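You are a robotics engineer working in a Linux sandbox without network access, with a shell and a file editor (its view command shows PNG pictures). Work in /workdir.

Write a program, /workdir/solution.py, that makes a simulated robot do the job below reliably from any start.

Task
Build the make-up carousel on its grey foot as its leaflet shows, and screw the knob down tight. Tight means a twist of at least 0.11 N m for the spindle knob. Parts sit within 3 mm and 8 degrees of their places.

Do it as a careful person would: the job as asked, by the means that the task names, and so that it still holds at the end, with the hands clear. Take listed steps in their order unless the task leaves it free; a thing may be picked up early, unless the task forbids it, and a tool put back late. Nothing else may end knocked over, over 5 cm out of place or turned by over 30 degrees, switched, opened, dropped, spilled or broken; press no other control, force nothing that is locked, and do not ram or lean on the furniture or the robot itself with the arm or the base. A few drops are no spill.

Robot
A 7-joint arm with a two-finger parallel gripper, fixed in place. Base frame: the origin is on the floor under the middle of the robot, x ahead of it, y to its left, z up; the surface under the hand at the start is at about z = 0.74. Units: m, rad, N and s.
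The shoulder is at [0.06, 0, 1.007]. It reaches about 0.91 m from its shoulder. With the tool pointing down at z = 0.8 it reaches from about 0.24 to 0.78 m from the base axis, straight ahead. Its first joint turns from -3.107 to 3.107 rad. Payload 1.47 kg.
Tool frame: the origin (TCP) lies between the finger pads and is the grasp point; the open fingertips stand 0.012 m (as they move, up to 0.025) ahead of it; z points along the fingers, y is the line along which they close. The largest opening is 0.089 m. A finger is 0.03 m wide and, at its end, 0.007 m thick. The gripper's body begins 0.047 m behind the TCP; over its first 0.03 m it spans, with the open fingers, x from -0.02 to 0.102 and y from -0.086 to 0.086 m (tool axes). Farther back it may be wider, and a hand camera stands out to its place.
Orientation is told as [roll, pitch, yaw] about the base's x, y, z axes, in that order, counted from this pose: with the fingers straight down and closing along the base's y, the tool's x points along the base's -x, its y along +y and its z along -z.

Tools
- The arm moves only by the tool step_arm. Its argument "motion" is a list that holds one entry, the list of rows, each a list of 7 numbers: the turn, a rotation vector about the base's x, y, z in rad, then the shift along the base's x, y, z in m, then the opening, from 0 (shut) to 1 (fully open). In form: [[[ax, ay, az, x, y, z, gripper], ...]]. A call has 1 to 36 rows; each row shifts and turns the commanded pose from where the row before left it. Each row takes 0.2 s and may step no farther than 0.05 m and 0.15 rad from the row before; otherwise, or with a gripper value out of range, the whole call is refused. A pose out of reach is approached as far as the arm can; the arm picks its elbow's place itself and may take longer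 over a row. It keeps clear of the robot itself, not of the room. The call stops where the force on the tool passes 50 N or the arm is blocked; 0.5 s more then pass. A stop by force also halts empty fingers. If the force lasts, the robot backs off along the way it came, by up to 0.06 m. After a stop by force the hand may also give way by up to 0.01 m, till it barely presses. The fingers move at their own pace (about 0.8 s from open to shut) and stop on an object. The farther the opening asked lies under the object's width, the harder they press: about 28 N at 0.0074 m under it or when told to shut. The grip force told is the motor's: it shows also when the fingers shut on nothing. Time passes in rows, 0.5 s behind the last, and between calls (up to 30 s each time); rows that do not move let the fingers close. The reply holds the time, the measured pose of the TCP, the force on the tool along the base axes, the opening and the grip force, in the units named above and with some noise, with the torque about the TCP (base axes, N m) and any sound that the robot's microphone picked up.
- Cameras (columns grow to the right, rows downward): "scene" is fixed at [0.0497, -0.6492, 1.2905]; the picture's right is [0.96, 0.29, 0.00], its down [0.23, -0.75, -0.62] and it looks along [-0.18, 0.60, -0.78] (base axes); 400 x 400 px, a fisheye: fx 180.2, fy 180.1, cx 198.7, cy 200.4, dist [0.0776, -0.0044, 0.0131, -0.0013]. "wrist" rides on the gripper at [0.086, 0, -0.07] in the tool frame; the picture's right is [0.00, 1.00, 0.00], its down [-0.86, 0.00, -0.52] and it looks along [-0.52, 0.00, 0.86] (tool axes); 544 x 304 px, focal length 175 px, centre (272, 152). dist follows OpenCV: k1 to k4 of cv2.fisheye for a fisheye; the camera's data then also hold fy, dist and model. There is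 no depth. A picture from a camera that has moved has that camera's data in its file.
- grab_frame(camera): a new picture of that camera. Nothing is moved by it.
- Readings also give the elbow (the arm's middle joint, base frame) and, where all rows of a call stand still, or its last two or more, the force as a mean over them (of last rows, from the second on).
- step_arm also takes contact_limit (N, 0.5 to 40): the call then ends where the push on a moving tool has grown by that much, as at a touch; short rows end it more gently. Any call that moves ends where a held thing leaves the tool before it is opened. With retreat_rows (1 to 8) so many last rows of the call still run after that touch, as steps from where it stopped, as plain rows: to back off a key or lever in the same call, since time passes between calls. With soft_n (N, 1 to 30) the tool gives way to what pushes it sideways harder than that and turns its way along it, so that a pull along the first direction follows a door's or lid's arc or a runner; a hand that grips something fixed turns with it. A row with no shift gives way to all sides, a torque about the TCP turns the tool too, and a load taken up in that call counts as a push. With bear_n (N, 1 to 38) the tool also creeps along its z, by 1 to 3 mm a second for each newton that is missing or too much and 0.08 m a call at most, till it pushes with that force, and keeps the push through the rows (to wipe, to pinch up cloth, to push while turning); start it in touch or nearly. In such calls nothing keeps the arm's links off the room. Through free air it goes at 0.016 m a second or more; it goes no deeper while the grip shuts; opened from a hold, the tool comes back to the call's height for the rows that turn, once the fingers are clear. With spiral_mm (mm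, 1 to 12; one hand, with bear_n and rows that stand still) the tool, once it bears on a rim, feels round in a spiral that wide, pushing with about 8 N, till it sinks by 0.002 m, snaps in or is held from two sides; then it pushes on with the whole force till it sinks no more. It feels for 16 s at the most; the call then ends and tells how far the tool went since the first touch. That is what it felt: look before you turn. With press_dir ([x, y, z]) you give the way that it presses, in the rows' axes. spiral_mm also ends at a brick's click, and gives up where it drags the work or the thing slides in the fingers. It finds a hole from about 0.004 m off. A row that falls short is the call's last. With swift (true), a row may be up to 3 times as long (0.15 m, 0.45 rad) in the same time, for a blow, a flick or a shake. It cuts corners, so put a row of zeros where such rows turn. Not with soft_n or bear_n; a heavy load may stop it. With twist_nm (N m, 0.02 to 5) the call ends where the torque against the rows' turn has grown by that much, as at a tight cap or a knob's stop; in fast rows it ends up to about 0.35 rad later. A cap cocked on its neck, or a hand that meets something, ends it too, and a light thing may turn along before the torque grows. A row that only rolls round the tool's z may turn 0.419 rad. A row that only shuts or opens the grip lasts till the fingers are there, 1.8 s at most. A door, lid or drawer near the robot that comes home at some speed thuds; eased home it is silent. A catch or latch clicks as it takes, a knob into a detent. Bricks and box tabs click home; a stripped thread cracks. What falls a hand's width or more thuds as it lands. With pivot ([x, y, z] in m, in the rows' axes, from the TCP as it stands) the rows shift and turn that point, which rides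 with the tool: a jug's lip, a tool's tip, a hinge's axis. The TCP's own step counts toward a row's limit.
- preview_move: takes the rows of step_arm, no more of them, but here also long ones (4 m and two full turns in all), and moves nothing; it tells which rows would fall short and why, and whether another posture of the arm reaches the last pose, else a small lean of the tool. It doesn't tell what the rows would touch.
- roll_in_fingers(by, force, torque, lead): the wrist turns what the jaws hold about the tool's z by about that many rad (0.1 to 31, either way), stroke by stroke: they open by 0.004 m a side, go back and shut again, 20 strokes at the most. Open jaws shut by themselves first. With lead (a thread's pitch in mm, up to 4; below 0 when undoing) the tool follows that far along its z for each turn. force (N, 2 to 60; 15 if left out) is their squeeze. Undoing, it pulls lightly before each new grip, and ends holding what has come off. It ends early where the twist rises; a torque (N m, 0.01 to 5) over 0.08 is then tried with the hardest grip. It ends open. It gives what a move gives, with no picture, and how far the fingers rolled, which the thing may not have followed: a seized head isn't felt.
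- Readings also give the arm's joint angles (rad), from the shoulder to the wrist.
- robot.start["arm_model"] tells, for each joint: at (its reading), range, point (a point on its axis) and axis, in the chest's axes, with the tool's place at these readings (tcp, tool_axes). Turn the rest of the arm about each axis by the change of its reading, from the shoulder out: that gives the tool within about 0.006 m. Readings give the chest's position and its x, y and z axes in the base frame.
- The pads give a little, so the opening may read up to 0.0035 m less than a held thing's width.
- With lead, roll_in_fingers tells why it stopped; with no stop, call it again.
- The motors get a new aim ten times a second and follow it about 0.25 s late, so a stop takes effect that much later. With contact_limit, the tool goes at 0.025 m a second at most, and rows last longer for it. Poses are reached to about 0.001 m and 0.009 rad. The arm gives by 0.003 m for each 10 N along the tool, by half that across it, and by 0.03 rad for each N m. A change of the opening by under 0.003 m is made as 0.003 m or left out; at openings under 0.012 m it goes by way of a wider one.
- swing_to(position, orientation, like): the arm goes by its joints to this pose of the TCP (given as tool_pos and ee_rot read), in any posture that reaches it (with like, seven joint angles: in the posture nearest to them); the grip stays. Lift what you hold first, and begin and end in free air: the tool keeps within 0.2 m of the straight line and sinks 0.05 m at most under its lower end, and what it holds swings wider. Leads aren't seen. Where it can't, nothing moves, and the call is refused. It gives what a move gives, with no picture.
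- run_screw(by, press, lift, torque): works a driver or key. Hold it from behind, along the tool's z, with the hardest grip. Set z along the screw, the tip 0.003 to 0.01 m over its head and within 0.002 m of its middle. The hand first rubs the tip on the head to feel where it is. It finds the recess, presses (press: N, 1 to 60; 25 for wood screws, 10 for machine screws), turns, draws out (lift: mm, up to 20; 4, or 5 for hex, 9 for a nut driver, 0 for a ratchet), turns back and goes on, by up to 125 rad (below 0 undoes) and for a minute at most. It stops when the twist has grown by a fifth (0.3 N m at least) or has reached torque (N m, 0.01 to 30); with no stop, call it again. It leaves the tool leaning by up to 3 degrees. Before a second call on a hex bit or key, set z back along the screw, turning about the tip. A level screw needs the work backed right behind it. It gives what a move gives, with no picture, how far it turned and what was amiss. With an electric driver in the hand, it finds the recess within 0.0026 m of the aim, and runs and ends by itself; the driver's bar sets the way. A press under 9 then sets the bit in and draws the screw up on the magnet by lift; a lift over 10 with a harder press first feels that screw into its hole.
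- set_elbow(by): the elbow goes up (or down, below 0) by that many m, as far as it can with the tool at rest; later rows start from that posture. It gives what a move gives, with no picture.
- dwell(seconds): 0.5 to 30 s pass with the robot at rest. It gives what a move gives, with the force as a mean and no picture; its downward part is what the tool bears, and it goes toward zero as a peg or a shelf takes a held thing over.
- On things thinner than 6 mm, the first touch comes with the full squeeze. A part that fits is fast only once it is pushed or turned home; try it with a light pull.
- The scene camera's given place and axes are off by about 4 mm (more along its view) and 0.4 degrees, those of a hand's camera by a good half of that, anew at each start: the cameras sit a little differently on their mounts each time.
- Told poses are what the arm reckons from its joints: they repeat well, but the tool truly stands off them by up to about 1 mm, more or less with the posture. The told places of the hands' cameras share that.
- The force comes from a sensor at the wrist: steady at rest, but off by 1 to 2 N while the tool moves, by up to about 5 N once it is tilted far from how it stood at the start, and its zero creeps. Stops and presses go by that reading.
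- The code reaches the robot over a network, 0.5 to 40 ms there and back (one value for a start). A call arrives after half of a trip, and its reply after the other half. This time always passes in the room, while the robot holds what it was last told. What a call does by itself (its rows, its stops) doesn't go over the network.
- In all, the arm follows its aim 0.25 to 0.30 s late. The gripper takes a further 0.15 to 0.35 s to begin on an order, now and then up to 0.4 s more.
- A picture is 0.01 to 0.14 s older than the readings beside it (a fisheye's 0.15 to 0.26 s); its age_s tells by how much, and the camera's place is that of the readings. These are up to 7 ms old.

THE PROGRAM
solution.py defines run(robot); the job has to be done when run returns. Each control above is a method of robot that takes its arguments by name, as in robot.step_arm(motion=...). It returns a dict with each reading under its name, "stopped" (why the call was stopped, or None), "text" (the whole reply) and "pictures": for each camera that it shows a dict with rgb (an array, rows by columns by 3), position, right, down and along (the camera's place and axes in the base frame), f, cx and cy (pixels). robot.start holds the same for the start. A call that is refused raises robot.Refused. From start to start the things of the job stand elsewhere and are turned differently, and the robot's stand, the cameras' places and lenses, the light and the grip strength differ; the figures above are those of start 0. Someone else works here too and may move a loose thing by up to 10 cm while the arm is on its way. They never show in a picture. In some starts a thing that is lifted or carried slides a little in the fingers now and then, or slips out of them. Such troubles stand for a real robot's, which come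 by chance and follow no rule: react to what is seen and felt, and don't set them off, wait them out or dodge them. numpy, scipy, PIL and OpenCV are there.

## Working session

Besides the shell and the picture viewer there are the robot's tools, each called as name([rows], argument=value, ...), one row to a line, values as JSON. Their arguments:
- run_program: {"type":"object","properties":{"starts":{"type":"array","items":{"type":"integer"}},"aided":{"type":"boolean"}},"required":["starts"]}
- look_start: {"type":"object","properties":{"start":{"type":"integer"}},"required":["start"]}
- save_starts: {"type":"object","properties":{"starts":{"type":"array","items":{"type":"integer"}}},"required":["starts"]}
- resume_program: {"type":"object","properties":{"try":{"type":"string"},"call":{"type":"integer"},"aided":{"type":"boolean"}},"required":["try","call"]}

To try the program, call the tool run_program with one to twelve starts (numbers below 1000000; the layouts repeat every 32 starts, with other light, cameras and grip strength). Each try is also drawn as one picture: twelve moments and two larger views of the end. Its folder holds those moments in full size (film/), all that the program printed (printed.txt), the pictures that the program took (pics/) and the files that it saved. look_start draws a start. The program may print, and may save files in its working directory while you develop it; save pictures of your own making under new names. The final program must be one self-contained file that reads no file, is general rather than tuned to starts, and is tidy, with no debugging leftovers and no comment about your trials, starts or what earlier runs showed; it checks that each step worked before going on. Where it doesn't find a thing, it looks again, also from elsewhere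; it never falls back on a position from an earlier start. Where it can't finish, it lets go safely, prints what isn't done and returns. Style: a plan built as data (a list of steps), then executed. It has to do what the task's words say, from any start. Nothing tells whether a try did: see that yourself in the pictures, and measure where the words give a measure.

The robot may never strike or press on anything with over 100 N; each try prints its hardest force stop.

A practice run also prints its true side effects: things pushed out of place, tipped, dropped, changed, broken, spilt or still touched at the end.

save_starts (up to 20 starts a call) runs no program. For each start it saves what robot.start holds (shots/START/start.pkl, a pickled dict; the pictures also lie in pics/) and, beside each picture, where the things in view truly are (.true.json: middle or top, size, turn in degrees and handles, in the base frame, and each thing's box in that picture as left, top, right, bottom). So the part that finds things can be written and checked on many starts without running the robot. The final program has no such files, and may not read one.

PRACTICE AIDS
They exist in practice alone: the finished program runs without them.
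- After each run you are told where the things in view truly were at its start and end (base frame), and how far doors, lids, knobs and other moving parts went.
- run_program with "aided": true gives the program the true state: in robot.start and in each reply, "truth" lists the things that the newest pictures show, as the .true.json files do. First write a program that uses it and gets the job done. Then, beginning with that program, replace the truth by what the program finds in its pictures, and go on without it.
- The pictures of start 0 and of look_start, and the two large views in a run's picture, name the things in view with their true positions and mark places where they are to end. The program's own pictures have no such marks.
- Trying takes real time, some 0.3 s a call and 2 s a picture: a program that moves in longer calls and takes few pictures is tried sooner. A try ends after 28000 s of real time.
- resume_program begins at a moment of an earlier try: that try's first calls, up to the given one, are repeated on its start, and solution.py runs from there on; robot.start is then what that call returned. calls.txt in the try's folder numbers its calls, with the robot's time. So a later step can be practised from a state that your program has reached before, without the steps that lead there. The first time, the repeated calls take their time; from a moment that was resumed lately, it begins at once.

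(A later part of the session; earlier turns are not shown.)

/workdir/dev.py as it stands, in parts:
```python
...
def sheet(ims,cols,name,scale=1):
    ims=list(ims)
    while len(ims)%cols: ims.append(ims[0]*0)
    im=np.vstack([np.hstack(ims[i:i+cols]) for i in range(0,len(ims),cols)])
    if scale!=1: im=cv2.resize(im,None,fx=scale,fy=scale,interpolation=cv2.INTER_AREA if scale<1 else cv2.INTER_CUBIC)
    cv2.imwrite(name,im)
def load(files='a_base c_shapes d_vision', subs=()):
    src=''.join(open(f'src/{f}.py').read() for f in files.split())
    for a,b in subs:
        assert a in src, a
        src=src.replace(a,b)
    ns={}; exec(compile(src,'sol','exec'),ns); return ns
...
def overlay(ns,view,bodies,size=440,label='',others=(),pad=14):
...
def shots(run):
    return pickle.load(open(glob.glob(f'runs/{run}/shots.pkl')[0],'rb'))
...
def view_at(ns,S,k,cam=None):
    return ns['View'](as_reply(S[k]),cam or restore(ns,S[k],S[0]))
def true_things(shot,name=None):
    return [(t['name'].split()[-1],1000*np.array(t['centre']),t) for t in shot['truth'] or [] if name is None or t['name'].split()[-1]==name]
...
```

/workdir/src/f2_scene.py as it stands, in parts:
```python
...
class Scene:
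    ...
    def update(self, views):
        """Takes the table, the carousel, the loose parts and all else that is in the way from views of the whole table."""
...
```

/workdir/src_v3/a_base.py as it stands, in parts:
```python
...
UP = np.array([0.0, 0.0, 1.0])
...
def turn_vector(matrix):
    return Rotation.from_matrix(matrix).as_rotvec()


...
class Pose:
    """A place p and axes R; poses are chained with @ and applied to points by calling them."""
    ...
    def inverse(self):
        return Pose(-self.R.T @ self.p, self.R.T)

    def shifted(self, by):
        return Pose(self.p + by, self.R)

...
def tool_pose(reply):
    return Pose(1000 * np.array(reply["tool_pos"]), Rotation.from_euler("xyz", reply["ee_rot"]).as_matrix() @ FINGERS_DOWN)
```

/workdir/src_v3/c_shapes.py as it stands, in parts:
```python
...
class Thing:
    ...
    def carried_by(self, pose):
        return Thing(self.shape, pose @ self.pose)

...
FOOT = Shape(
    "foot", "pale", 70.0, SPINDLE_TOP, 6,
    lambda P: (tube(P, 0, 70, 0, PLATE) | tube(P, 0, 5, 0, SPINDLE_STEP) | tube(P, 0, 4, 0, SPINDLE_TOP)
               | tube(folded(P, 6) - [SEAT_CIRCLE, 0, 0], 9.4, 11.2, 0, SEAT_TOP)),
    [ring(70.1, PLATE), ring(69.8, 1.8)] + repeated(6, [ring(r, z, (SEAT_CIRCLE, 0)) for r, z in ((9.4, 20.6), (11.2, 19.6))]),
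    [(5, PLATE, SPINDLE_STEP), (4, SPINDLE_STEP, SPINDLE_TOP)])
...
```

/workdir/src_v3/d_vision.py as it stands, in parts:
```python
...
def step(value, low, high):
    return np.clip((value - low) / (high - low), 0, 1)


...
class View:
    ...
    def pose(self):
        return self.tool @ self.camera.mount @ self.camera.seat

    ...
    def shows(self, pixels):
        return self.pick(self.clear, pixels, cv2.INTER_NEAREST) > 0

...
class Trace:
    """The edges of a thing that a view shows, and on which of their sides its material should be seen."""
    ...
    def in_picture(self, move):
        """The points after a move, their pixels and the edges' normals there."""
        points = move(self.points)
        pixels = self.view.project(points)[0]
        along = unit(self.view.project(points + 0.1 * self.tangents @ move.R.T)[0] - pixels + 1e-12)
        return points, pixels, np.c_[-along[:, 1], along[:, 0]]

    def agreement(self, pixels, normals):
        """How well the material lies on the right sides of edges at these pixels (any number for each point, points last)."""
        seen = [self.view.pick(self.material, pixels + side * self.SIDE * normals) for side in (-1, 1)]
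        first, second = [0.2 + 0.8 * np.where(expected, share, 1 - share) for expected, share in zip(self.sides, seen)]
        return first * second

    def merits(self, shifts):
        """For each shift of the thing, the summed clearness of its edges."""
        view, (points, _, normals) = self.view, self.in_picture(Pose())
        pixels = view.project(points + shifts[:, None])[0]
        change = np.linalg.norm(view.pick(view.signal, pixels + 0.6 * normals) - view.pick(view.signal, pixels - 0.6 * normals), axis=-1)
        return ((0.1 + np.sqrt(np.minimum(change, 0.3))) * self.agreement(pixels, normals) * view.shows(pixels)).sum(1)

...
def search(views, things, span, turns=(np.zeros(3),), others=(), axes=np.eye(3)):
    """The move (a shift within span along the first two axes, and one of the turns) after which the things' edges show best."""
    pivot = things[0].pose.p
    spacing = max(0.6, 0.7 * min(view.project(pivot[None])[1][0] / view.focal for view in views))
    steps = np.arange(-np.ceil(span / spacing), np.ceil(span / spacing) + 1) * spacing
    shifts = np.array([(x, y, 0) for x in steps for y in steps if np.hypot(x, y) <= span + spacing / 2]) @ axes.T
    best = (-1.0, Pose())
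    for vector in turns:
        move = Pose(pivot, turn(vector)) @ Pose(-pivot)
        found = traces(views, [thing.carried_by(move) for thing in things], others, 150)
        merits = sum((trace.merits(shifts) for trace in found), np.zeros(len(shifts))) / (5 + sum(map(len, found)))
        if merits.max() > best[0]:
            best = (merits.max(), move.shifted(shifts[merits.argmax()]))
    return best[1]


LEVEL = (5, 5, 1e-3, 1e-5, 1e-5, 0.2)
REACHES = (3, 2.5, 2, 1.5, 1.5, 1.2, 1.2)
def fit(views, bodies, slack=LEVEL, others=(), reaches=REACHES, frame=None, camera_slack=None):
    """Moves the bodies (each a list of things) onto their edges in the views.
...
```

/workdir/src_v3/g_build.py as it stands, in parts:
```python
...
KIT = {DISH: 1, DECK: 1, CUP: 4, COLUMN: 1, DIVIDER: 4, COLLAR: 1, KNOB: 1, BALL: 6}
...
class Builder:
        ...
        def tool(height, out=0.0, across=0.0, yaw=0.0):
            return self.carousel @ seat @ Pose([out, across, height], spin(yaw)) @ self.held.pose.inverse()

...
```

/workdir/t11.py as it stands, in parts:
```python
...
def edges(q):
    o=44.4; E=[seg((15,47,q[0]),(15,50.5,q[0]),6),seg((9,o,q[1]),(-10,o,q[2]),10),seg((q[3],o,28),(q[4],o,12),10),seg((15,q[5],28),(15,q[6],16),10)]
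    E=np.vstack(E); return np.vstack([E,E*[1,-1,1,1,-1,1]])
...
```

```bash
cd /workdir; cat > t21.py <<'E'
import dev,numpy as np,cv2,sys,glob,pickle,time
ns=dev.load('a_base b_arm c_shapes d_vision e_scene f1_grasp f2_scene'); globals().update({k:v for k,v in ns.items() if not k.startswith('__')})
np.set_printoptions(suppress=True,precision=2,linewidth=200)
rng=np.random.default_rng(0); R={}; SH={k.name:k for k in [*KIT,FOOT]}
def refit(v,held,others):
    t=held.carried_by(v.tool)
    turns=[a*v.tool.R[:,1] for a in (0,)]
    t=t.carried_by(search([v],[t],8,turns,others,v.tool.R[:,[0,2,1]]))
    (move,),(sup,)=fit([v],[[t]],(2,0.5,2,0.02,0.05,0.02),others,frame=v.tool)
    return t.carried_by(v.tool.inverse()@move),sup
for f in sys.argv[1:]:
    S=dev.shots(f)['shots']
    for k,x in enumerate(S):
        st=x['state']
        if 'insert' in x['tag'] and st['held'] and st['held'][0]!='ball':
            v=dev.view_at(ns,S,k); held=Thing(SH[st['held'][0]],Pose(*st['held'][1])); others=[Thing(SH[n],Pose(*st['carousel'])@Pose(*p)) for n,p in st['built'] if n!='ball']
            tt=min(dev.true_things(x,held.shape.name),key=lambda t:np.linalg.norm(t[1]-v.tool.p),default=None)
            if tt is None or np.linalg.norm(tt[1]-v.tool.p)>130: continue
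            true=v.tool.inverse()(tt[1])
            for rep in range(3):
                d=np.array([rng.uniform(-3,3),0,rng.uniform(-7,3)])*(rep>0)
                h,sup=refit(v,Thing(held.shape,held.pose.shifted(d)),others)
                e=h.middle-true; a=turn_vector(h.pose.R@held.pose.R.T)
                R.setdefault(held.shape.name,[]).append([*np.abs(e),*np.abs(a),sup])
                if np.abs(e).max()>2.6: print(f,k,held.shape.name,'start',held.middle+d-true,'end',e,a,'%.2f'%sup)
for n,a in R.items(): print(n,len(a),np.percentile(a,50,0),np.percentile(a,95,0),np.min(a,0)[-1].round(2))
E
python t21.py 024_start1 028_start0 028_start14 028_start2 028_start27
```

```text
024_start1 78 divider start [-0.34 -1.09 -0.7 ] end [-2.81 -1.09  4.47] [0. 0. 0.] 0.62
024_start1 78 divider start [ 2.64 -1.09  2.11] end [-2.93 -1.09  4.76] [0. 0. 0.] 0.62
024_start1 78 divider start [ 0.77 -1.09 -1.19] end [-2.86 -1.09  4.58] [0. 0. 0.] 0.62
024_start1 79 divider start [-2.25 -1.15 -0.09] end [-2.92 -1.2   4.05] [ 0.   -0.01  0.  ] 0.63
024_start1 79 divider start [ 0.09 -1.15 -4.2 ] end [-3.   -1.19  3.12] [ 0.   -0.03  0.  ] 0.64
024_start1 84 divider start [ 0.41  0.36 -0.9 ] end [-1.27  0.33  2.84] [ 0. -0.  0.] 0.84
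024_start1 84 divider start [ 0.84  0.36 -4.68] end [ 2.07  0.3  -6.66] [0.   0.02 0.  ] 0.83
024_start1 85 divider start [-0.91  0.48 -1.37] end [ 1.25  0.41 -5.  ] [0. 0. 0.] 0.75
024_start1 91 divider start [-1.83  0.16 -6.98] end [-1.15  0.17 -8.86] [-0.  0.  0.] 0.62
024_start1 96 divider start [-0.96  0.07 -1.99] end [-1.22  0.04 -3.66] [ 0.   -0.01 -0.  ] 0.65
024_start1 97 divider start [ 0.86  0.46 -6.14] end [  4.52   0.39 -11.32] [0.01 0.01 0.  ] 0.74
024_start1 108 collar start [1.42 1.12 2.92] end [-2.23  1.04  3.24] [ 0. -0.  0.] 0.28
024_start1 108 collar start [-2.15  1.12  0.89] end [-2.13  1.01  3.13] [ 0. -0.  0.] 0.28
024_start1 109 collar start [3.06 1.1  2.97] end [-1.89  1.03  2.7 ] [ 0. -0.  0.] 0.29
024_start1 126 cup start [ 4.76 -0.56  1.69] end [-2.89 -0.6   2.11] [ 0. -0. -0.] 0.18
024_start1 126 cup start [ 2.51 -0.56 -2.43] end [-3.18 -0.61  2.29] [ 0. -0.  0.] 0.18
024_start1 127 cup start [7.8  0.38 3.97] end [-0.71  0.83  3.1 ] [-0.01 -0.   -0.  ] 0.20
024_start1 127 cup start [6.53 0.38 1.1 ] end [-1.64  0.55  3.97] [-0.   -0.01 -0.  ] 0.20
024_start1 128 cup start [10.42 -0.33  3.53] end [ 5.72 -0.45  3.6 ] [ 0.   -0.01  0.  ] 0.17
024_start1 128 cup start [10.74 -0.33  2.46] end [ 6.35 -0.35  3.06] [ 0.   -0.01  0.  ] 0.14
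024_start1 128 cup start [12.51 -0.33 -2.02] end [ 7.15 -0.09  2.43] [-0. -0. -0.] 0.17
024_start1 129 cup start [10.79 -0.01  4.13] end [ 5.13 -0.05  7.  ] [0. 0. 0.] 0.13
024_start1 129 cup start [ 8.05 -0.01  5.36] end [4.3  0.08 7.77] [-0.   -0.01  0.  ] 0.13
024_start1 129 cup start [10.29 -0.01  5.43] end [ 3.54 -0.06  8.39] [ 0.   -0.01  0.  ] 0.12
024_start1 130 cup start [10.18  0.55  4.01] end [6.87 0.41 5.65] [ 0.    0.01 -0.  ] 0.16
024_start1 130 cup start [7.66 0.55 3.53] end [5.82 0.6  6.57] [ 0. -0. -0.] 0.15
024_start1 130 cup start [8.83 0.55 4.03] end [5.17 0.53 7.05] [ 0. -0. -0.] 0.15
028_start0 135 column start [  4.37   0.14 -11.36] end [ 1.76  0.09 -7.39] [ 0.    0.01 -0.01] 0.58
028_start0 136 column start [  1.98  -0.1  -13.2 ] end [ 1.89 -0.18 -7.15] [ 0.    0.01 -0.01] 0.59
028_start0 137 column start [  5.11  -0.35 -14.93] end [ 2.28 -0.36 -6.9 ] [ 0.    0.02 -0.01] 0.58
028_start0 138 column start [  4.33  -0.21 -12.45] end [ 1.22 -0.29 -4.51] [ 0.    0.01 -0.01] 0.60
028_start0 138 column start [  4.31  -0.21 -13.42] end [ 1.72 -0.28 -6.85] [ 0.    0.01 -0.01] 0.58
028_start0 139 column start [  2.89  -0.06 -14.61] end [ 2.01 -0.19 -7.03] [ 0.    0.01 -0.01] 0.57
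028_start0 139 column start [  2.09  -0.06 -15.73] end [ 2.06 -0.18 -7.14] [ 0.    0.01 -0.01] 0.57
028_start0 140 column start [ 4.18 -0.49 -8.31] end [ 1.88 -0.48 -4.48] [ 0.   -0.02 -0.01] 0.58
028_start0 140 column start [ 2.02 -0.49 -8.27] end [ 2.21 -0.5  -5.91] [ 0.   -0.01 -0.01] 0.58
028_start0 141 column start [  5.05   0.04 -13.34] end [ 2.52  0.01 -6.75] [ 0.   -0.   -0.01] 0.57
028_start0 141 column start [  7.93   0.04 -10.6 ] end [ 2.41 -0.01 -6.48] [ 0.   -0.   -0.01] 0.58
028_start0 141 column start [  5.07   0.04 -12.8 ] end [ 2.52  0.01 -6.77] [ 0.   -0.   -0.01] 0.57
028_start0 142 column start [  4.03   0.14 -13.56] end [ 1.74  0.06 -6.37] [ 0.    0.01 -0.01] 0.58
028_start0 142 column start [  6.21   0.14 -13.55] end [ 1.9   0.07 -7.05] [ 0.    0.01 -0.01] 0.58
028_start0 142 column start [  2.79   0.14 -12.89] end [ 1.52  0.06 -5.6 ] [ 0.    0.01 -0.01] 0.57
028_start0 143 column start [  3.87   0.22 -13.39] end [ 1.82  0.1  -4.96] [ 0.    0.02 -0.01] 0.59
028_start0 143 column start [  3.22   0.22 -19.65] end [  3.13   0.08 -11.17] [ 0.    0.01 -0.01] 0.53
028_start0 143 column start [  3.73   0.22 -16.1 ] end [ 2.41  0.1  -7.61] [ 0.01  0.01 -0.01] 0.57
028_start0 144 column start [  3.62   0.2  -13.03] end [ 1.69  0.09 -4.81] [ 0.    0.02 -0.01] 0.58
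028_start0 145 column start [  3.85  -0.27 -14.1 ] end [ 2.01 -0.32 -5.68] [ 0.    0.03 -0.01] 0.59
028_start0 145 column start [  1.09  -0.27 -13.99] end [ 1.95 -0.31 -5.48] [ 0.    0.03 -0.01] 0.60
028_start0 146 column start [  3.98  -0.42 -13.79] end [ 1.53 -0.59 -5.74] [ 0.01  0.01 -0.01] 0.57
028_start0 146 column start [  6.96  -0.42 -17.28] end [ 2.16 -0.57 -8.02] [ 0.01  0.   -0.01] 0.59
028_start0 146 column start [  2.01  -0.42 -16.87] end [ 2.11 -0.57 -7.89] [ 0.01  0.   -0.01] 0.59
028_start0 147 column start [  3.3    0.27 -13.41] end [ 1.21  0.03 -4.89] [ 0.01  0.02 -0.01] 0.58
028_start0 147 column start [  3.83   0.27 -19.13] end [  2.42   0.05 -10.62] [ 0.01  0.01 -0.01] 0.53
028_start0 147 column start [  4.66   0.27 -17.6 ] end [ 1.94  0.04 -7.91] [ 0.01  0.01 -0.01] 0.57
028_start27 88 divider start [ 0.94 -0.1  -5.72] end [ 2.19 -0.18 -6.09] [ 0.   -0.03  0.  ] 0.33
028_start27 88 divider start [ 3.69 -0.1  -5.56] end [ 1.68 -0.21 -5.17] [ 0.   -0.03  0.  ] 0.34
028_start27 88 divider start [ 3.82 -0.1  -6.98] end [ 1.74 -0.23 -5.34] [ 0.   -0.03  0.  ] 0.34
028_start27 89 divider start [ 3.04 -0.09 -4.26] end [ 3.   -0.17 -2.43] [0.   0.03 0.  ] 0.53
028_start27 89 divider start [ 2.16 -0.09 -9.59] end [ 2.81 -0.15 -2.25] [0.   0.03 0.  ] 0.52
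028_start27 90 divider start [  1.04   0.36 -10.44] end [  5.89   0.06 -16.63] [0.01 0.02 0.01] 0.54
028_start27 90 divider start [  2.7    0.36 -15.74] end [  4.48   0.01 -13.39] [0.01 0.03 0.01] 0.52
028_start27 90 divider start [  1.5    0.36 -12.08] end [  5.3    0.04 -15.28] [0.01 0.02 0.01] 0.51
028_start27 91 divider start [ 1.21  0.03 -9.77] end [ -4.5   -0.15 -15.55] [0.01 0.01 0.  ] 0.17
028_start27 91 divider start [ -1.13   0.03 -10.52] end [ -6.98  -0.14 -15.83] [0.01 0.   0.  ] 0.21
028_start27 91 divider start [  0.7    0.03 -10.63] end [  2.61  -0.08 -12.98] [ 0. -0.  0.] 0.26
028_start27 92 divider start [ 1.38  0.3  -9.94] end [  3.6    0.23 -14.7 ] [ 0.   -0.01  0.  ] 0.38
028_start27 92 divider start [  2.77   0.3  -11.73] end [  2.81   0.21 -11.63] [0.   0.01 0.  ] 0.39
028_start27 92 divider start [  1.15   0.3  -14.07] end [  3.23   0.21 -17.15] [0.   0.01 0.  ] 0.36
028_start27 93 divider start [  0.9    0.89 -10.34] end [  3.19   0.71 -11.54] [0.01 0.03 0.  ] 0.45
028_start27 93 divider start [  2.08   0.89 -15.39] end [  4.14   0.75 -15.86] [0.01 0.01 0.  ] 0.41
028_start27 94 divider start [ 1.37 -0.19 -9.92] end [-1.89 -0.44 -5.88] [0.01 0.   0.  ] 0.26
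028_start27 94 divider start [  1.29  -0.19 -12.16] end [ -5.43  -0.42 -17.42] [0.01 0.01 0.  ] 0.24
028_start27 94 divider start [ -0.08  -0.19 -15.36] end [ -7.06  -0.39 -19.19] [ 0.01 -0.    0.  ] 0.27
028_start27 95 divider start [ 1.27  1.16 -9.85] end [  4.01   0.71 -11.49] [0.02 0.04 0.01] 0.49
028_start27 95 divider start [  2.33   1.16 -13.16] end [ 2.66  0.8  -8.53] [0.01 0.04 0.  ] 0.48
028_start27 95 divider start [  1.72   1.16 -11.22] end [  5.62   0.78 -15.12] [0.02 0.03 0.01] 0.48
028_start27 96 divider start [  0.6    0.59 -10.  ] end [  2.4    0.5  -12.99] [ 0.   -0.01  0.  ] 0.43
028_start27 96 divider start [-1.42  0.59 -8.23] end [  2.25   0.5  -12.96] [ 0.   -0.01  0.  ] 0.41
028_start27 96 divider start [  2.96   0.59 -16.51] end [  2.37   0.51 -17.14] [0.01 0.01 0.  ] 0.38
028_start27 97 divider start [  1.47  -0.32 -10.01] end [-1.81 -0.46 -9.88] [ 0.   -0.01  0.  ] 0.27
028_start27 97 divider start [  3.21  -0.32 -10.95] end [-2.37 -0.48 -8.75] [ 0.   -0.01  0.  ] 0.26
028_start27 97 divider start [ -0.38  -0.32 -15.84] end [ -6.74  -0.42 -19.73] [ 0. -0.  0.] 0.22
028_start27 98 divider start [  1.26   0.24 -10.26] end [-2.16  0.25 -9.84] [0.   0.02 0.  ] 0.27
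028_start27 98 divider start [ -0.44   0.24 -16.51] end [ -3.63   0.42 -19.52] [-0.01 -0.   -0.01] 0.24
028_start27 98 divider start [  1.56   0.24 -15.35] end [ -5.49   0.33 -18.54] [-0.   -0.   -0.01] 0.27
028_start27 99 divider start [  1.39   0.37 -10.24] end [  3.51   0.48 -13.41] [-0.    0.02  0.  ] 0.41
028_start27 99 divider start [  3.32   0.37 -13.26] end [  3.14   0.49 -12.34] [-0.    0.02  0.  ] 0.41
028_start27 99 divider start [  0.16   0.37 -14.47] end [ -8.01   0.23 -17.34] [ 0.01 -0.01  0.  ] 0.26
028_start27 100 divider start [ 0.72  0.49 -9.86] end [  2.27   0.38 -12.76] [0. 0. 0.] 0.41
028_start27 100 divider start [  0.89   0.49 -13.3 ] end [ -5.98   0.34 -17.6 ] [0.01 0.   0.  ] 0.24
028_start27 100 divider start [  1.55   0.49 -10.1 ] end [  2.38   0.38 -13.06] [0. 0. 0.] 0.41
028_start27 101 divider start [ 1.47  0.27 -9.5 ] end [  3.91   0.19 -14.31] [0. 0. 0.] 0.47
028_start27 101 divider start [  2.22   0.27 -10.58] end [  3.99   0.19 -14.44] [0. 0. 0.] 0.47
028_start27 101 divider start [  0.51   0.27 -13.47] end [ -7.08   0.16 -16.72] [0. 0. 0.] 0.24
028_start27 102 divider start [  1.02  -0.29 -10.  ] end [  4.09  -0.17 -12.97] [-0.    0.04  0.  ] 0.43
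028_start27 102 divider start [  1.68  -0.29 -13.17] end [ -5.14  -0.41 -17.38] [ 0. -0.  0.] 0.23
028_start27 102 divider start [ 1.41 -0.29 -7.14] end [  4.33  -0.16 -13.5 ] [-0.    0.04  0.  ] 0.43
028_start27 103 divider start [ 0.62  0.1  -9.89] end [  1.81  -0.   -13.14] [ 0. -0.  0.] 0.39
028_start27 103 divider start [-1.89  0.1  -8.14] end [-1.77 -0.01 -9.39] [0.   0.02 0.  ] 0.32
028_start27 103 divider start [  3.27   0.1  -14.27] end [  1.2   -0.02 -11.36] [0.   0.01 0.  ] 0.39
028_start27 104 divider start [ 1.04 -0.51 -9.6 ] end [  4.15  -0.28 -12.47] [-0.01  0.04 -0.  ] 0.51
028_start27 104 divider start [-0.86 -0.51 -6.88] end [  4.16  -0.28 -12.51] [-0.01  0.04 -0.  ] 0.52
028_start27 105 divider start [ 1.1   0.71 -9.58] end [-3.13  0.72 -3.88] [ 0.   -0.01 -0.  ] 0.29
028_start27 105 divider start [  3.09   0.71 -10.06] end [-0.13  0.64 -7.04] [0.   0.01 0.  ] 0.31
028_start27 105 divider start [-0.41  0.71 -7.24] end [-3.14  0.72 -3.94] [ 0.   -0.01 -0.  ] 0.29
028_start27 106 divider start [ 1.1   0.37 -9.79] end [-0.71  0.7  -7.19] [-0.01  0.   -0.  ] 0.30
028_start27 106 divider start [  1.11   0.37 -14.96] end [ -5.48   0.24 -19.24] [0.01 0.01 0.  ] 0.26
028_start27 106 divider start [ -0.12   0.37 -11.05] end [ -6.24   0.19 -16.26] [0.01 0.01 0.  ] 0.23
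028_start27 107 divider start [  1.72  -0.08 -10.05] end [-0.18  0.21 -7.33] [-0.01  0.   -0.  ] 0.33
028_start27 107 divider start [ 1.32 -0.08 -9.43] end [ 0.23  0.22 -7.9 ] [-0.01  0.   -0.  ] 0.34
028_start27 107 divider start [  2.4   -0.08 -13.81] end [ -2.68  -0.13 -19.18] [0.   0.01 0.  ] 0.23
028_start27 108 divider start [ 1.26 -0.36 -9.94] end [-2.87 -0.25 -7.65] [-0.    0.01  0.  ] 0.28
028_start27 108 divider start [ 4.26 -0.36 -9.18] end [-2.05 -0.28 -9.65] [-0. -0.  0.] 0.28
028_start27 108 divider start [  3.25  -0.36 -14.35] end [ -4.3   -0.47 -16.16] [0.   0.01 0.  ] 0.30
028_start27 109 divider start [  0.96   0.14 -10.02] end [ -5.97   0.05 -13.82] [0. 0. 0.] 0.21
028_start27 109 divider start [  0.56   0.14 -11.9 ] end [ -5.23   0.07 -17.67] [0. 0. 0.] 0.24
028_start27 109 divider start [-0.87  0.14 -9.22] end [ -7.54   0.05 -12.96] [0.   0.01 0.  ] 0.23
028_start27 110 divider start [ 0.52  0.28 -9.61] end [  1.81   0.19 -13.26] [0.   0.01 0.  ] 0.41
028_start27 110 divider start [  0.56   0.28 -10.66] end [  2.2    0.19 -13.76] [0.   0.01 0.  ] 0.42
028_start27 110 divider start [  1.85   0.28 -15.13] end [ -6.22   0.2  -18.61] [0.   0.01 0.  ] 0.26
028_start27 111 divider start [ 1.37 -0.17 -9.83] end [ -5.68  -0.28 -13.58] [0. 0. 0.] 0.21
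028_start27 111 divider start [ 1.78 -0.17 -7.83] end [-0.11 -0.36 -3.3 ] [0.   0.03 0.  ] 0.43
028_start27 111 divider start [  1.05  -0.17 -12.77] end [ -5.47  -0.27 -17.86] [0. 0. 0.] 0.24
028_start27 112 divider start [ 1.14  0.44 -9.58] end [  3.19   0.36 -12.99] [0.01 0.02 0.01] 0.40
028_start27 112 divider start [  2.04   0.44 -13.93] end [ -5.02   0.36 -18.33] [0. 0. 0.] 0.24
028_start27 112 divider start [  3.31   0.44 -13.87] end [  3.41   0.36 -13.91] [0.01 0.01 0.01] 0.42
028_start27 113 divider start [ 0.88  0.31 -9.83] end [ -6.07   0.18 -13.57] [0. 0. 0.] 0.21
028_start27 113 divider start [ 1.65  0.31 -7.88] end [-5.49  0.14 -9.55] [0.01 0.01 0.  ] 0.23
028_start27 113 divider start [ -1.1    0.31 -15.34] end [ -7.61   0.23 -19.23] [ 0. -0.  0.] 0.27
028_start27 114 divider start [ 0.8  -0.08 -9.44] end [  2.98  -0.2  -14.37] [ 0.01 -0.    0.01] 0.44
028_start27 114 divider start [  1.01  -0.08 -14.79] end [ -5.81  -0.1  -18.86] [0.   0.01 0.  ] 0.25
028_start27 114 divider start [  2.64  -0.08 -16.22] end [ -4.18  -0.12 -19.8 ] [0. 0. 0.] 0.23
028_start27 115 divider start [ 1.58  0.6  -9.68] end [-1.36  0.58 -5.66] [0.   0.01 0.  ] 0.28
028_start27 115 divider start [ -0.12   0.6  -13.12] end [ -8.32   0.43 -16.  ] [ 0.01 -0.01  0.  ] 0.24
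028_start27 115 divider start [ -0.08   0.6  -13.86] end [ -7.68   0.43 -17.32] [ 0.01 -0.01  0.  ] 0.26
028_start27 116 divider start [ 1.44 -0.42 -9.4 ] end [ -4.1   -0.44 -15.04] [0.   0.01 0.  ] 0.23
028_start27 116 divider start [  0.76  -0.42 -10.29] end [ -5.36  -0.41 -15.26] [-0.  0.  0.] 0.22
028_start27 116 divider start [ 2.43 -0.42 -9.8 ] end [ -4.04  -0.45 -15.  ] [0.   0.01 0.  ] 0.22
dish 24 [0.37 0.24 0.3  0.01 0.   0.   0.57] [0.97 0.72 1.25 0.01 0.   0.   0.75] 0.41
column 111 [0.65 0.23 0.43 0.   0.   0.01 0.6 ] [2.34 0.89 7.5  0.01 0.02 0.01 0.79] 0.5
divider 114 [ 2.93  0.28 12.41  0.    0.01  0.    0.4 ] [ 7.06  0.9  19.18  0.01  0.04  0.01  0.84] 0.17
deck 6 [0.85 0.58 0.68 0.01 0.   0.   0.78] [0.99 0.76 1.01 0.01 0.   0.   0.79] 0.77
collar 9 [1.59 1.01 2.4  0.   0.   0.   0.3 ] [2.19 1.03 3.2  0.   0.03 0.   0.39] 0.28
knob 6 [0.67 0.58 1.55 0.   0.02 0.   0.53] [0.86 0.79 2.02 0.   0.02 0.   0.56] 0.49
cup 21 [2.89 0.35 2.43 0.   0.01 0.   0.18] [6.87 0.64 7.77 0.01 0.01 0.   0.5 ] 0.12
```

```bash
cd /workdir; cat > t22.py <<'E'
import dev,numpy as np,sys
ns=dev.load('a_base b_arm c_shapes d_vision e_scene f1_grasp f2_scene'); globals().update({k:v for k,v in ns.items() if not k.startswith('__')})
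np.set_printoptions(suppress=True,precision=1,linewidth=200); SH={k.name:k for k in [*KIT,FOOT]}
for f in sys.argv[1:]:
    S=dev.shots(f)['shots']; last=None
    for k,x in enumerate(S):
        st=x['state']
        if st and st['held']:
            tool=tool_pose(x['reply']); held=Thing(SH[st['held'][0]],Pose(*st['held'][1]))
            tt=min(dev.true_things(x,held.shape.name),key=lambda t:np.linalg.norm(t[1]-tool.p),default=None)
            if tt is None or np.linalg.norm(tt[1]-tool.p)>130: continue
            true=tool.inverse()(tt[1])
            if last is not None and (np.linalg.norm(true-last[0])>2.2 or abs(tt[2]['tilt']-last[1])>1): print(f,k,held.shape.name,x['tag'][1:3],'slid',true-last[0],'gravity',tool.R.T@-UP*10,'tilt',last[1],tt[2]['tilt'],'open %.1f'%(1000*x['reply']['opening']))
            last=(true,tt[2]['tilt'])
        else: last=None
E
python t22.py 021_start1 021_start2 021_start3 021_start4 024_start1 028_start0 028_start14 028_start2 028_start27; grep -v elbow runs/028_start27/log.txt | sed -n '/STEP divider 1/,$p' | head -20 | cut -c1-150
```

```text
021_start1 29 ball ['insert', 'put_in'] slid [ 21.8 -40.3  17.7] gravity [ 0. -0. 10.] tilt 0 18 open 16.0
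021_start1 79 divider ['insert', 'put_in'] slid [-1.  -2.2  0.6] gravity [ 0. -0. 10.] tilt 0 0 open 3.8
021_start1 93 collar ['insert', 'put_in'] slid [-0.1  0.8  0.1] gravity [-0.  0. 10.] tilt 1 3 open 25.9
021_start1 95 collar ['insert', 'put_in'] slid [-0.3 -0.1 -1.3] gravity [-0.  0. 10.] tilt 4 11 open 25.9
021_start1 96 collar ['insert', 'put_in'] slid [-0.4  0.1 -1.6] gravity [-0.  0. 10.] tilt 11 3 open 25.9
021_start1 112 collar ['run', 'run'] slid [-0.5  0.1  0.6] gravity [-3.9  0.   9.2] tilt 4 19 open 25.9
021_start3 19 ball ['insert', 'put_in'] slid [-38.6 -98.4  30.3] gravity [-0.   0.1 10. ] tilt 4 0 open 16.0
021_start4 29 ball ['insert', 'put_in'] slid [ 21.6 -41.7  17.9] gravity [-0. -0. 10.] tilt 0 49 open 16.0
021_start4 95 collar ['insert', 'put_in'] slid [-0.1 -0.  -0.6] gravity [ 0.  0. 10.] tilt 0 4 open 26.0
021_start4 114 collar ['run', 'run'] slid [ 0.2 -0.1  0.2] gravity [-3.9 -0.   9.2] tilt 5 18 open 26.0
024_start1 38 ball ['insert', 'put_in'] slid [-1.4 -1.6 -0.5] gravity [-2.1  0.   9.8] tilt 0 0 open 16.0
024_start1 110 collar ['insert', 'put_in'] slid [-0.3  0.2 -1.1] gravity [ 0.  0. 10.] tilt 0 3 open 25.9
024_start1 126 cup ['insert', 'put_in'] slid [-2.7  0.8 -1.8] gravity [2.  0.  9.8] tilt 0 10 open 37.8
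024_start1 127 cup ['insert', 'put_in'] slid [-3.  -0.9 -2.3] gravity [2.1 0.1 9.8] tilt 10 38 open 36.8
024_start1 128 cup ['insert', 'put_in'] slid [-2.6  0.7  0.5] gravity [2.1 0.  9.8] tilt 38 52 open 36.8
024_start1 129 cup ['insert', 'put_in'] slid [-0.4 -0.3 -0.6] gravity [ 2.1 -0.   9.8] tilt 52 60 open 36.8
028_start0 105 ball ['insert', 'put_in'] slid [ 10.4 -46.6  17.5] gravity [-0.  0. 10.] tilt 0 32 open 15.8
028_start0 125 column ['insert', 'put_in'] slid [-0.7 -0.9  3.8] gravity [-2.1  0.   9.8] tilt 0 0 open 38.3
028_start0 135 column ['insert', 'put_in'] slid [-0.7 -0.5  5.2] gravity [-2.1  0.   9.8] tilt 0 0 open 38.3
028_start0 140 column ['insert', 'put_in'] slid [-1.5  0.4 -0.4] gravity [-2.1 -0.   9.8] tilt 0 2 open 38.3
028_start0 141 column ['insert', 'put_in'] slid [-0.9 -0.5  5. ] gravity [-2.1 -0.   9.8] tilt 2 2 open 38.3
028_start0 148 column ['run', 'run'] slid [-1.3  0.1 -0.3] gravity [-1.5 -0.   9.9] tilt 0 5 open 38.3
028_start14 42 ball ['insert', 'put_in'] slid [ 21.5 -42.3  17.6] gravity [ 0. -0. 10.] tilt 1 30 open 15.9
028_start14 49 ball ['insert', 'put_in'] slid [64.3 20.8 48.3] gravity [-4.   0.1  9.2] tilt 1 61 open 15.9
028_start27 88 divider ['insert', 'put_in'] slid [-1.5 -0.1  5.9] gravity [-2.   0.   9.8] tilt 0 1 open 4.0
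028_start27 90 divider ['insert', 'put_in'] slid [ 0.3 -0.5  4.3] gravity [-2.1 -0.   9.8] tilt 1 0 open 4.0
028_start27 117 divider ['run', 'run'] slid [ 0.5 -0.2  0.4] gravity [-1.5 -0.   9.9] tilt 1 3 open 4.0
[559 #83 c416] STEP divider 1 into its groove
[565 #84 c420] sight divider [380.64 617.71 745.  ] r[0.0, 0.0, -1.55] 0.37 | err [-0.4 -0.3 -0. ] yaw 0 tilt 0
[568 #85 c422] sight divider [380.75 617.69 745.  ] r[0.0, 0.0, -1.555] 0.40 | err [-0.3 -0.3 -0. ] yaw -0 tilt 0
[574 #86 c426] gripped divider [-10.22   0.17  62.95] r[0.002, 2.933, -0.002] 0.39 | err [-0.1 -0.2  0. ] yaw -0 tilt 0
[576 #86 c427] seat cost 2.54
[576 #87 c428] hold divider [-10.68  -0.05  62.51] r[-0.001, 2.923, 0.003] 0.63 | err [-0.3 -0.8  0. ] yaw -0 tilt 0
[584 #88 c433] hold divider [-10.33  -0.06  63.41] r[-0.0, 2.928, 0.004] 0.28 | err [ 0.3 -0.1  5.3] yaw 0 tilt 1
[584 #88 c433] carousel [220.04 562.85 740.  ] r[0.0, 0.0, 0.716] 0.54 | err [ 0.   0.9 -0. ] yaw 15 tilt 0
[589 #89 c437] hold divider [-9.56 -0.2  62.86] r[-0.005, 2.949, 0.007] 0.44 | err [ 0.  -0.3  6.5] yaw -0 tilt 1
[592 #89 c439]   level 78.40 True 78.50 [0.13 0.   0.25]
[595 #89 c441]   level 63.40 True 63.00 [-0.01  0.28  0.07]
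[599 #89 c443]   level 26 True 26.00 [-0.32  0.    0.13]
[601 #89 c445]   level 24 True 23.80 [ 0.1   0.15 -0.11]
[605 #89 c447]   level -1.00 False 10.30 [0.04 0.05 1.17]
[607 #89 c449]   level -1.00 False 10.30 [0.16 0.23 1.06]
[610 #89 c451]   level -1.00 False 10.20 [-0.05 -0.21  0.8 ]
[613 #89 c453]   level -1.00 False 9.80 [-0.14  0.09  0.6 ]
[616 #89 c455]   level -1.00 False 10.20 [0.22 0.39 0.51]
[616 #89 c455] lowered 10.20
[621 #90 c459] hold divider [-7.11 -0.61 63.26] r[-0.006, 2.968, 0.018] 0.53 | err [-0.6 -0.6 10.7] yaw -0 tilt 0
```

```bash
cd /workdir; python - <<'E'
s=open('src/d_vision.py').read()
s=s.replace('''        """For each shift of the thing, the summed clearness of its edges."""''','''        """For each shift of the thing and each point, how clear an edge is there."""''')
s=s.replace("return ((0.1 + np.sqrt(np.minimum(change, 0.3))) * self.agreement(pixels, normals) * view.shows(pixels)).sum(1)","return (0.1 + np.sqrt(np.minimum(change, 0.3))) * self.agreement(pixels, normals) * view.shows(pixels)")
s=s.replace("sum((trace.merits(shifts) for trace in found)","sum((trace.merits(shifts).sum(1) for trace in found)")
s=s.replace('''LEVEL = (5''','''def height_merits(view, thing, others, lifts):
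    """How well the thing's edges show if it is raised by each of the lifts; edges that slide along themselves don't count."""
    trace = Trace(view, thing, others)
    if not len(trace):
        return np.zeros(len(lifts))
    (_, pixels, normals), raised = trace.in_picture(Pose()), trace.in_picture(Pose(UP))[1]
    weights = step(np.abs(((raised - pixels) * normals).sum(1)), 0.08, 0.4)
    return trace.merits(lifts[:, None] * UP) @ weights / (weights.sum() + 1)


LEVEL = (5''')
open('src/d_vision.py','w').write(s)
E
cat > t21.py <<'E'
import dev,numpy as np,cv2,sys,glob,pickle,time
ns=dev.load('a_base b_arm c_shapes d_vision e_scene f1_grasp f2_scene'); globals().update({k:v for k,v in ns.items() if not k.startswith('__')})
np.set_printoptions(suppress=True,precision=2,linewidth=200)
rng=np.random.default_rng(0); R={}; SH={k.name:k for k in [*KIT,FOOT]}; ims=[]
for f in sys.argv[1:]:
    S=dev.shots(f)['shots']
    for k,x in enumerate(S):
        st=x['state']
        if 'insert' in x['tag'] and st['held'] and st['held'][0]!='ball':
            v=dev.view_at(ns,S,k); held=Thing(SH[st['held'][0]],Pose(*st['held'][1])); others=[Thing(SH[n],Pose(*st['carousel'])@Pose(*p)) for n,p in st['built'] if n!='ball']
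            tt=min(dev.true_things(x,held.shape.name),key=lambda t:np.linalg.norm(t[1]-v.tool.p),default=None)
            if tt is None or np.linalg.norm(tt[1]-v.tool.p)>130 or tt[2]['tilt']>2.5 or (f=='028_start27' and k>96) or (f=='028_start0' and k>137): continue
            t=held.carried_by(v.tool); t=t.carried_by(Pose((tt[1]-t.middle)*UP))
            for rep in range(2):
                d=rng.uniform(0,12)*rep; lifts=np.arange(-18,3,.5)
                m=height_merits(v,t.carried_by(Pose(d*UP)),others,lifts); e=d+lifts[m.argmax()]
                R.setdefault(held.shape.name,[]).append(e)
                if abs(e)>2.5: print(f,k,held.shape.name,'d %.1f e %.1f best %.2f true %.2f'%(d,e,m.max(),m[np.abs(lifts+d)<1.2].max()))
                if abs(e)>2.5 and not rep: ims.append(dev.overlay(ns,v,[(t.shape,t.pose)],300,f'{f} {k}',others))
for n,a in R.items(): print(n,len(a),np.percentile(a,[0,10,50,90,100]))
if ims: dev.sheet(ims[:12],4,'v/a.png')
E
python t21.py 024_start1 028_start0 028_start14 028_start2 028_start27 | tail -40
```

```text
028_start27 90 divider d 8.8 e -2.7 best 0.32 true 0.27
028_start27 91 divider d 0.0 e -5.5 best 0.31 true 0.30
028_start27 91 divider d 0.3 e -3.7 best 0.29 true 0.28
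028_start27 94 divider d 0.0 e -4.0 best 0.31 true 0.29
028_start27 94 divider d 0.8 e -3.7 best 0.31 true 0.29
028_start27 95 divider d 0.0 e -5.0 best 0.31 true 0.30
028_start27 95 divider d 0.8 e -4.7 best 0.31 true 0.30
028_start27 96 divider d 5.2 e -2.8 best 0.32 true 0.30
dish 16 [-1.5  -1.03 -0.29  0.03  0.1 ]
column 54 [-1.   -0.5   0.25  1.    2.12]
divider 36 [-5.5  -3.85 -0.55  0.33  2.22]
deck 4 [-1.   -0.97 -0.56 -0.07  0.  ]
collar 4 [-1.5  -1.41 -1.1  -0.88 -0.83]
knob 4 [-0.5  -0.43 -0.14  0.11  0.16]
cup 4 [-0.5  -0.41  0.15  0.62  0.67]
```

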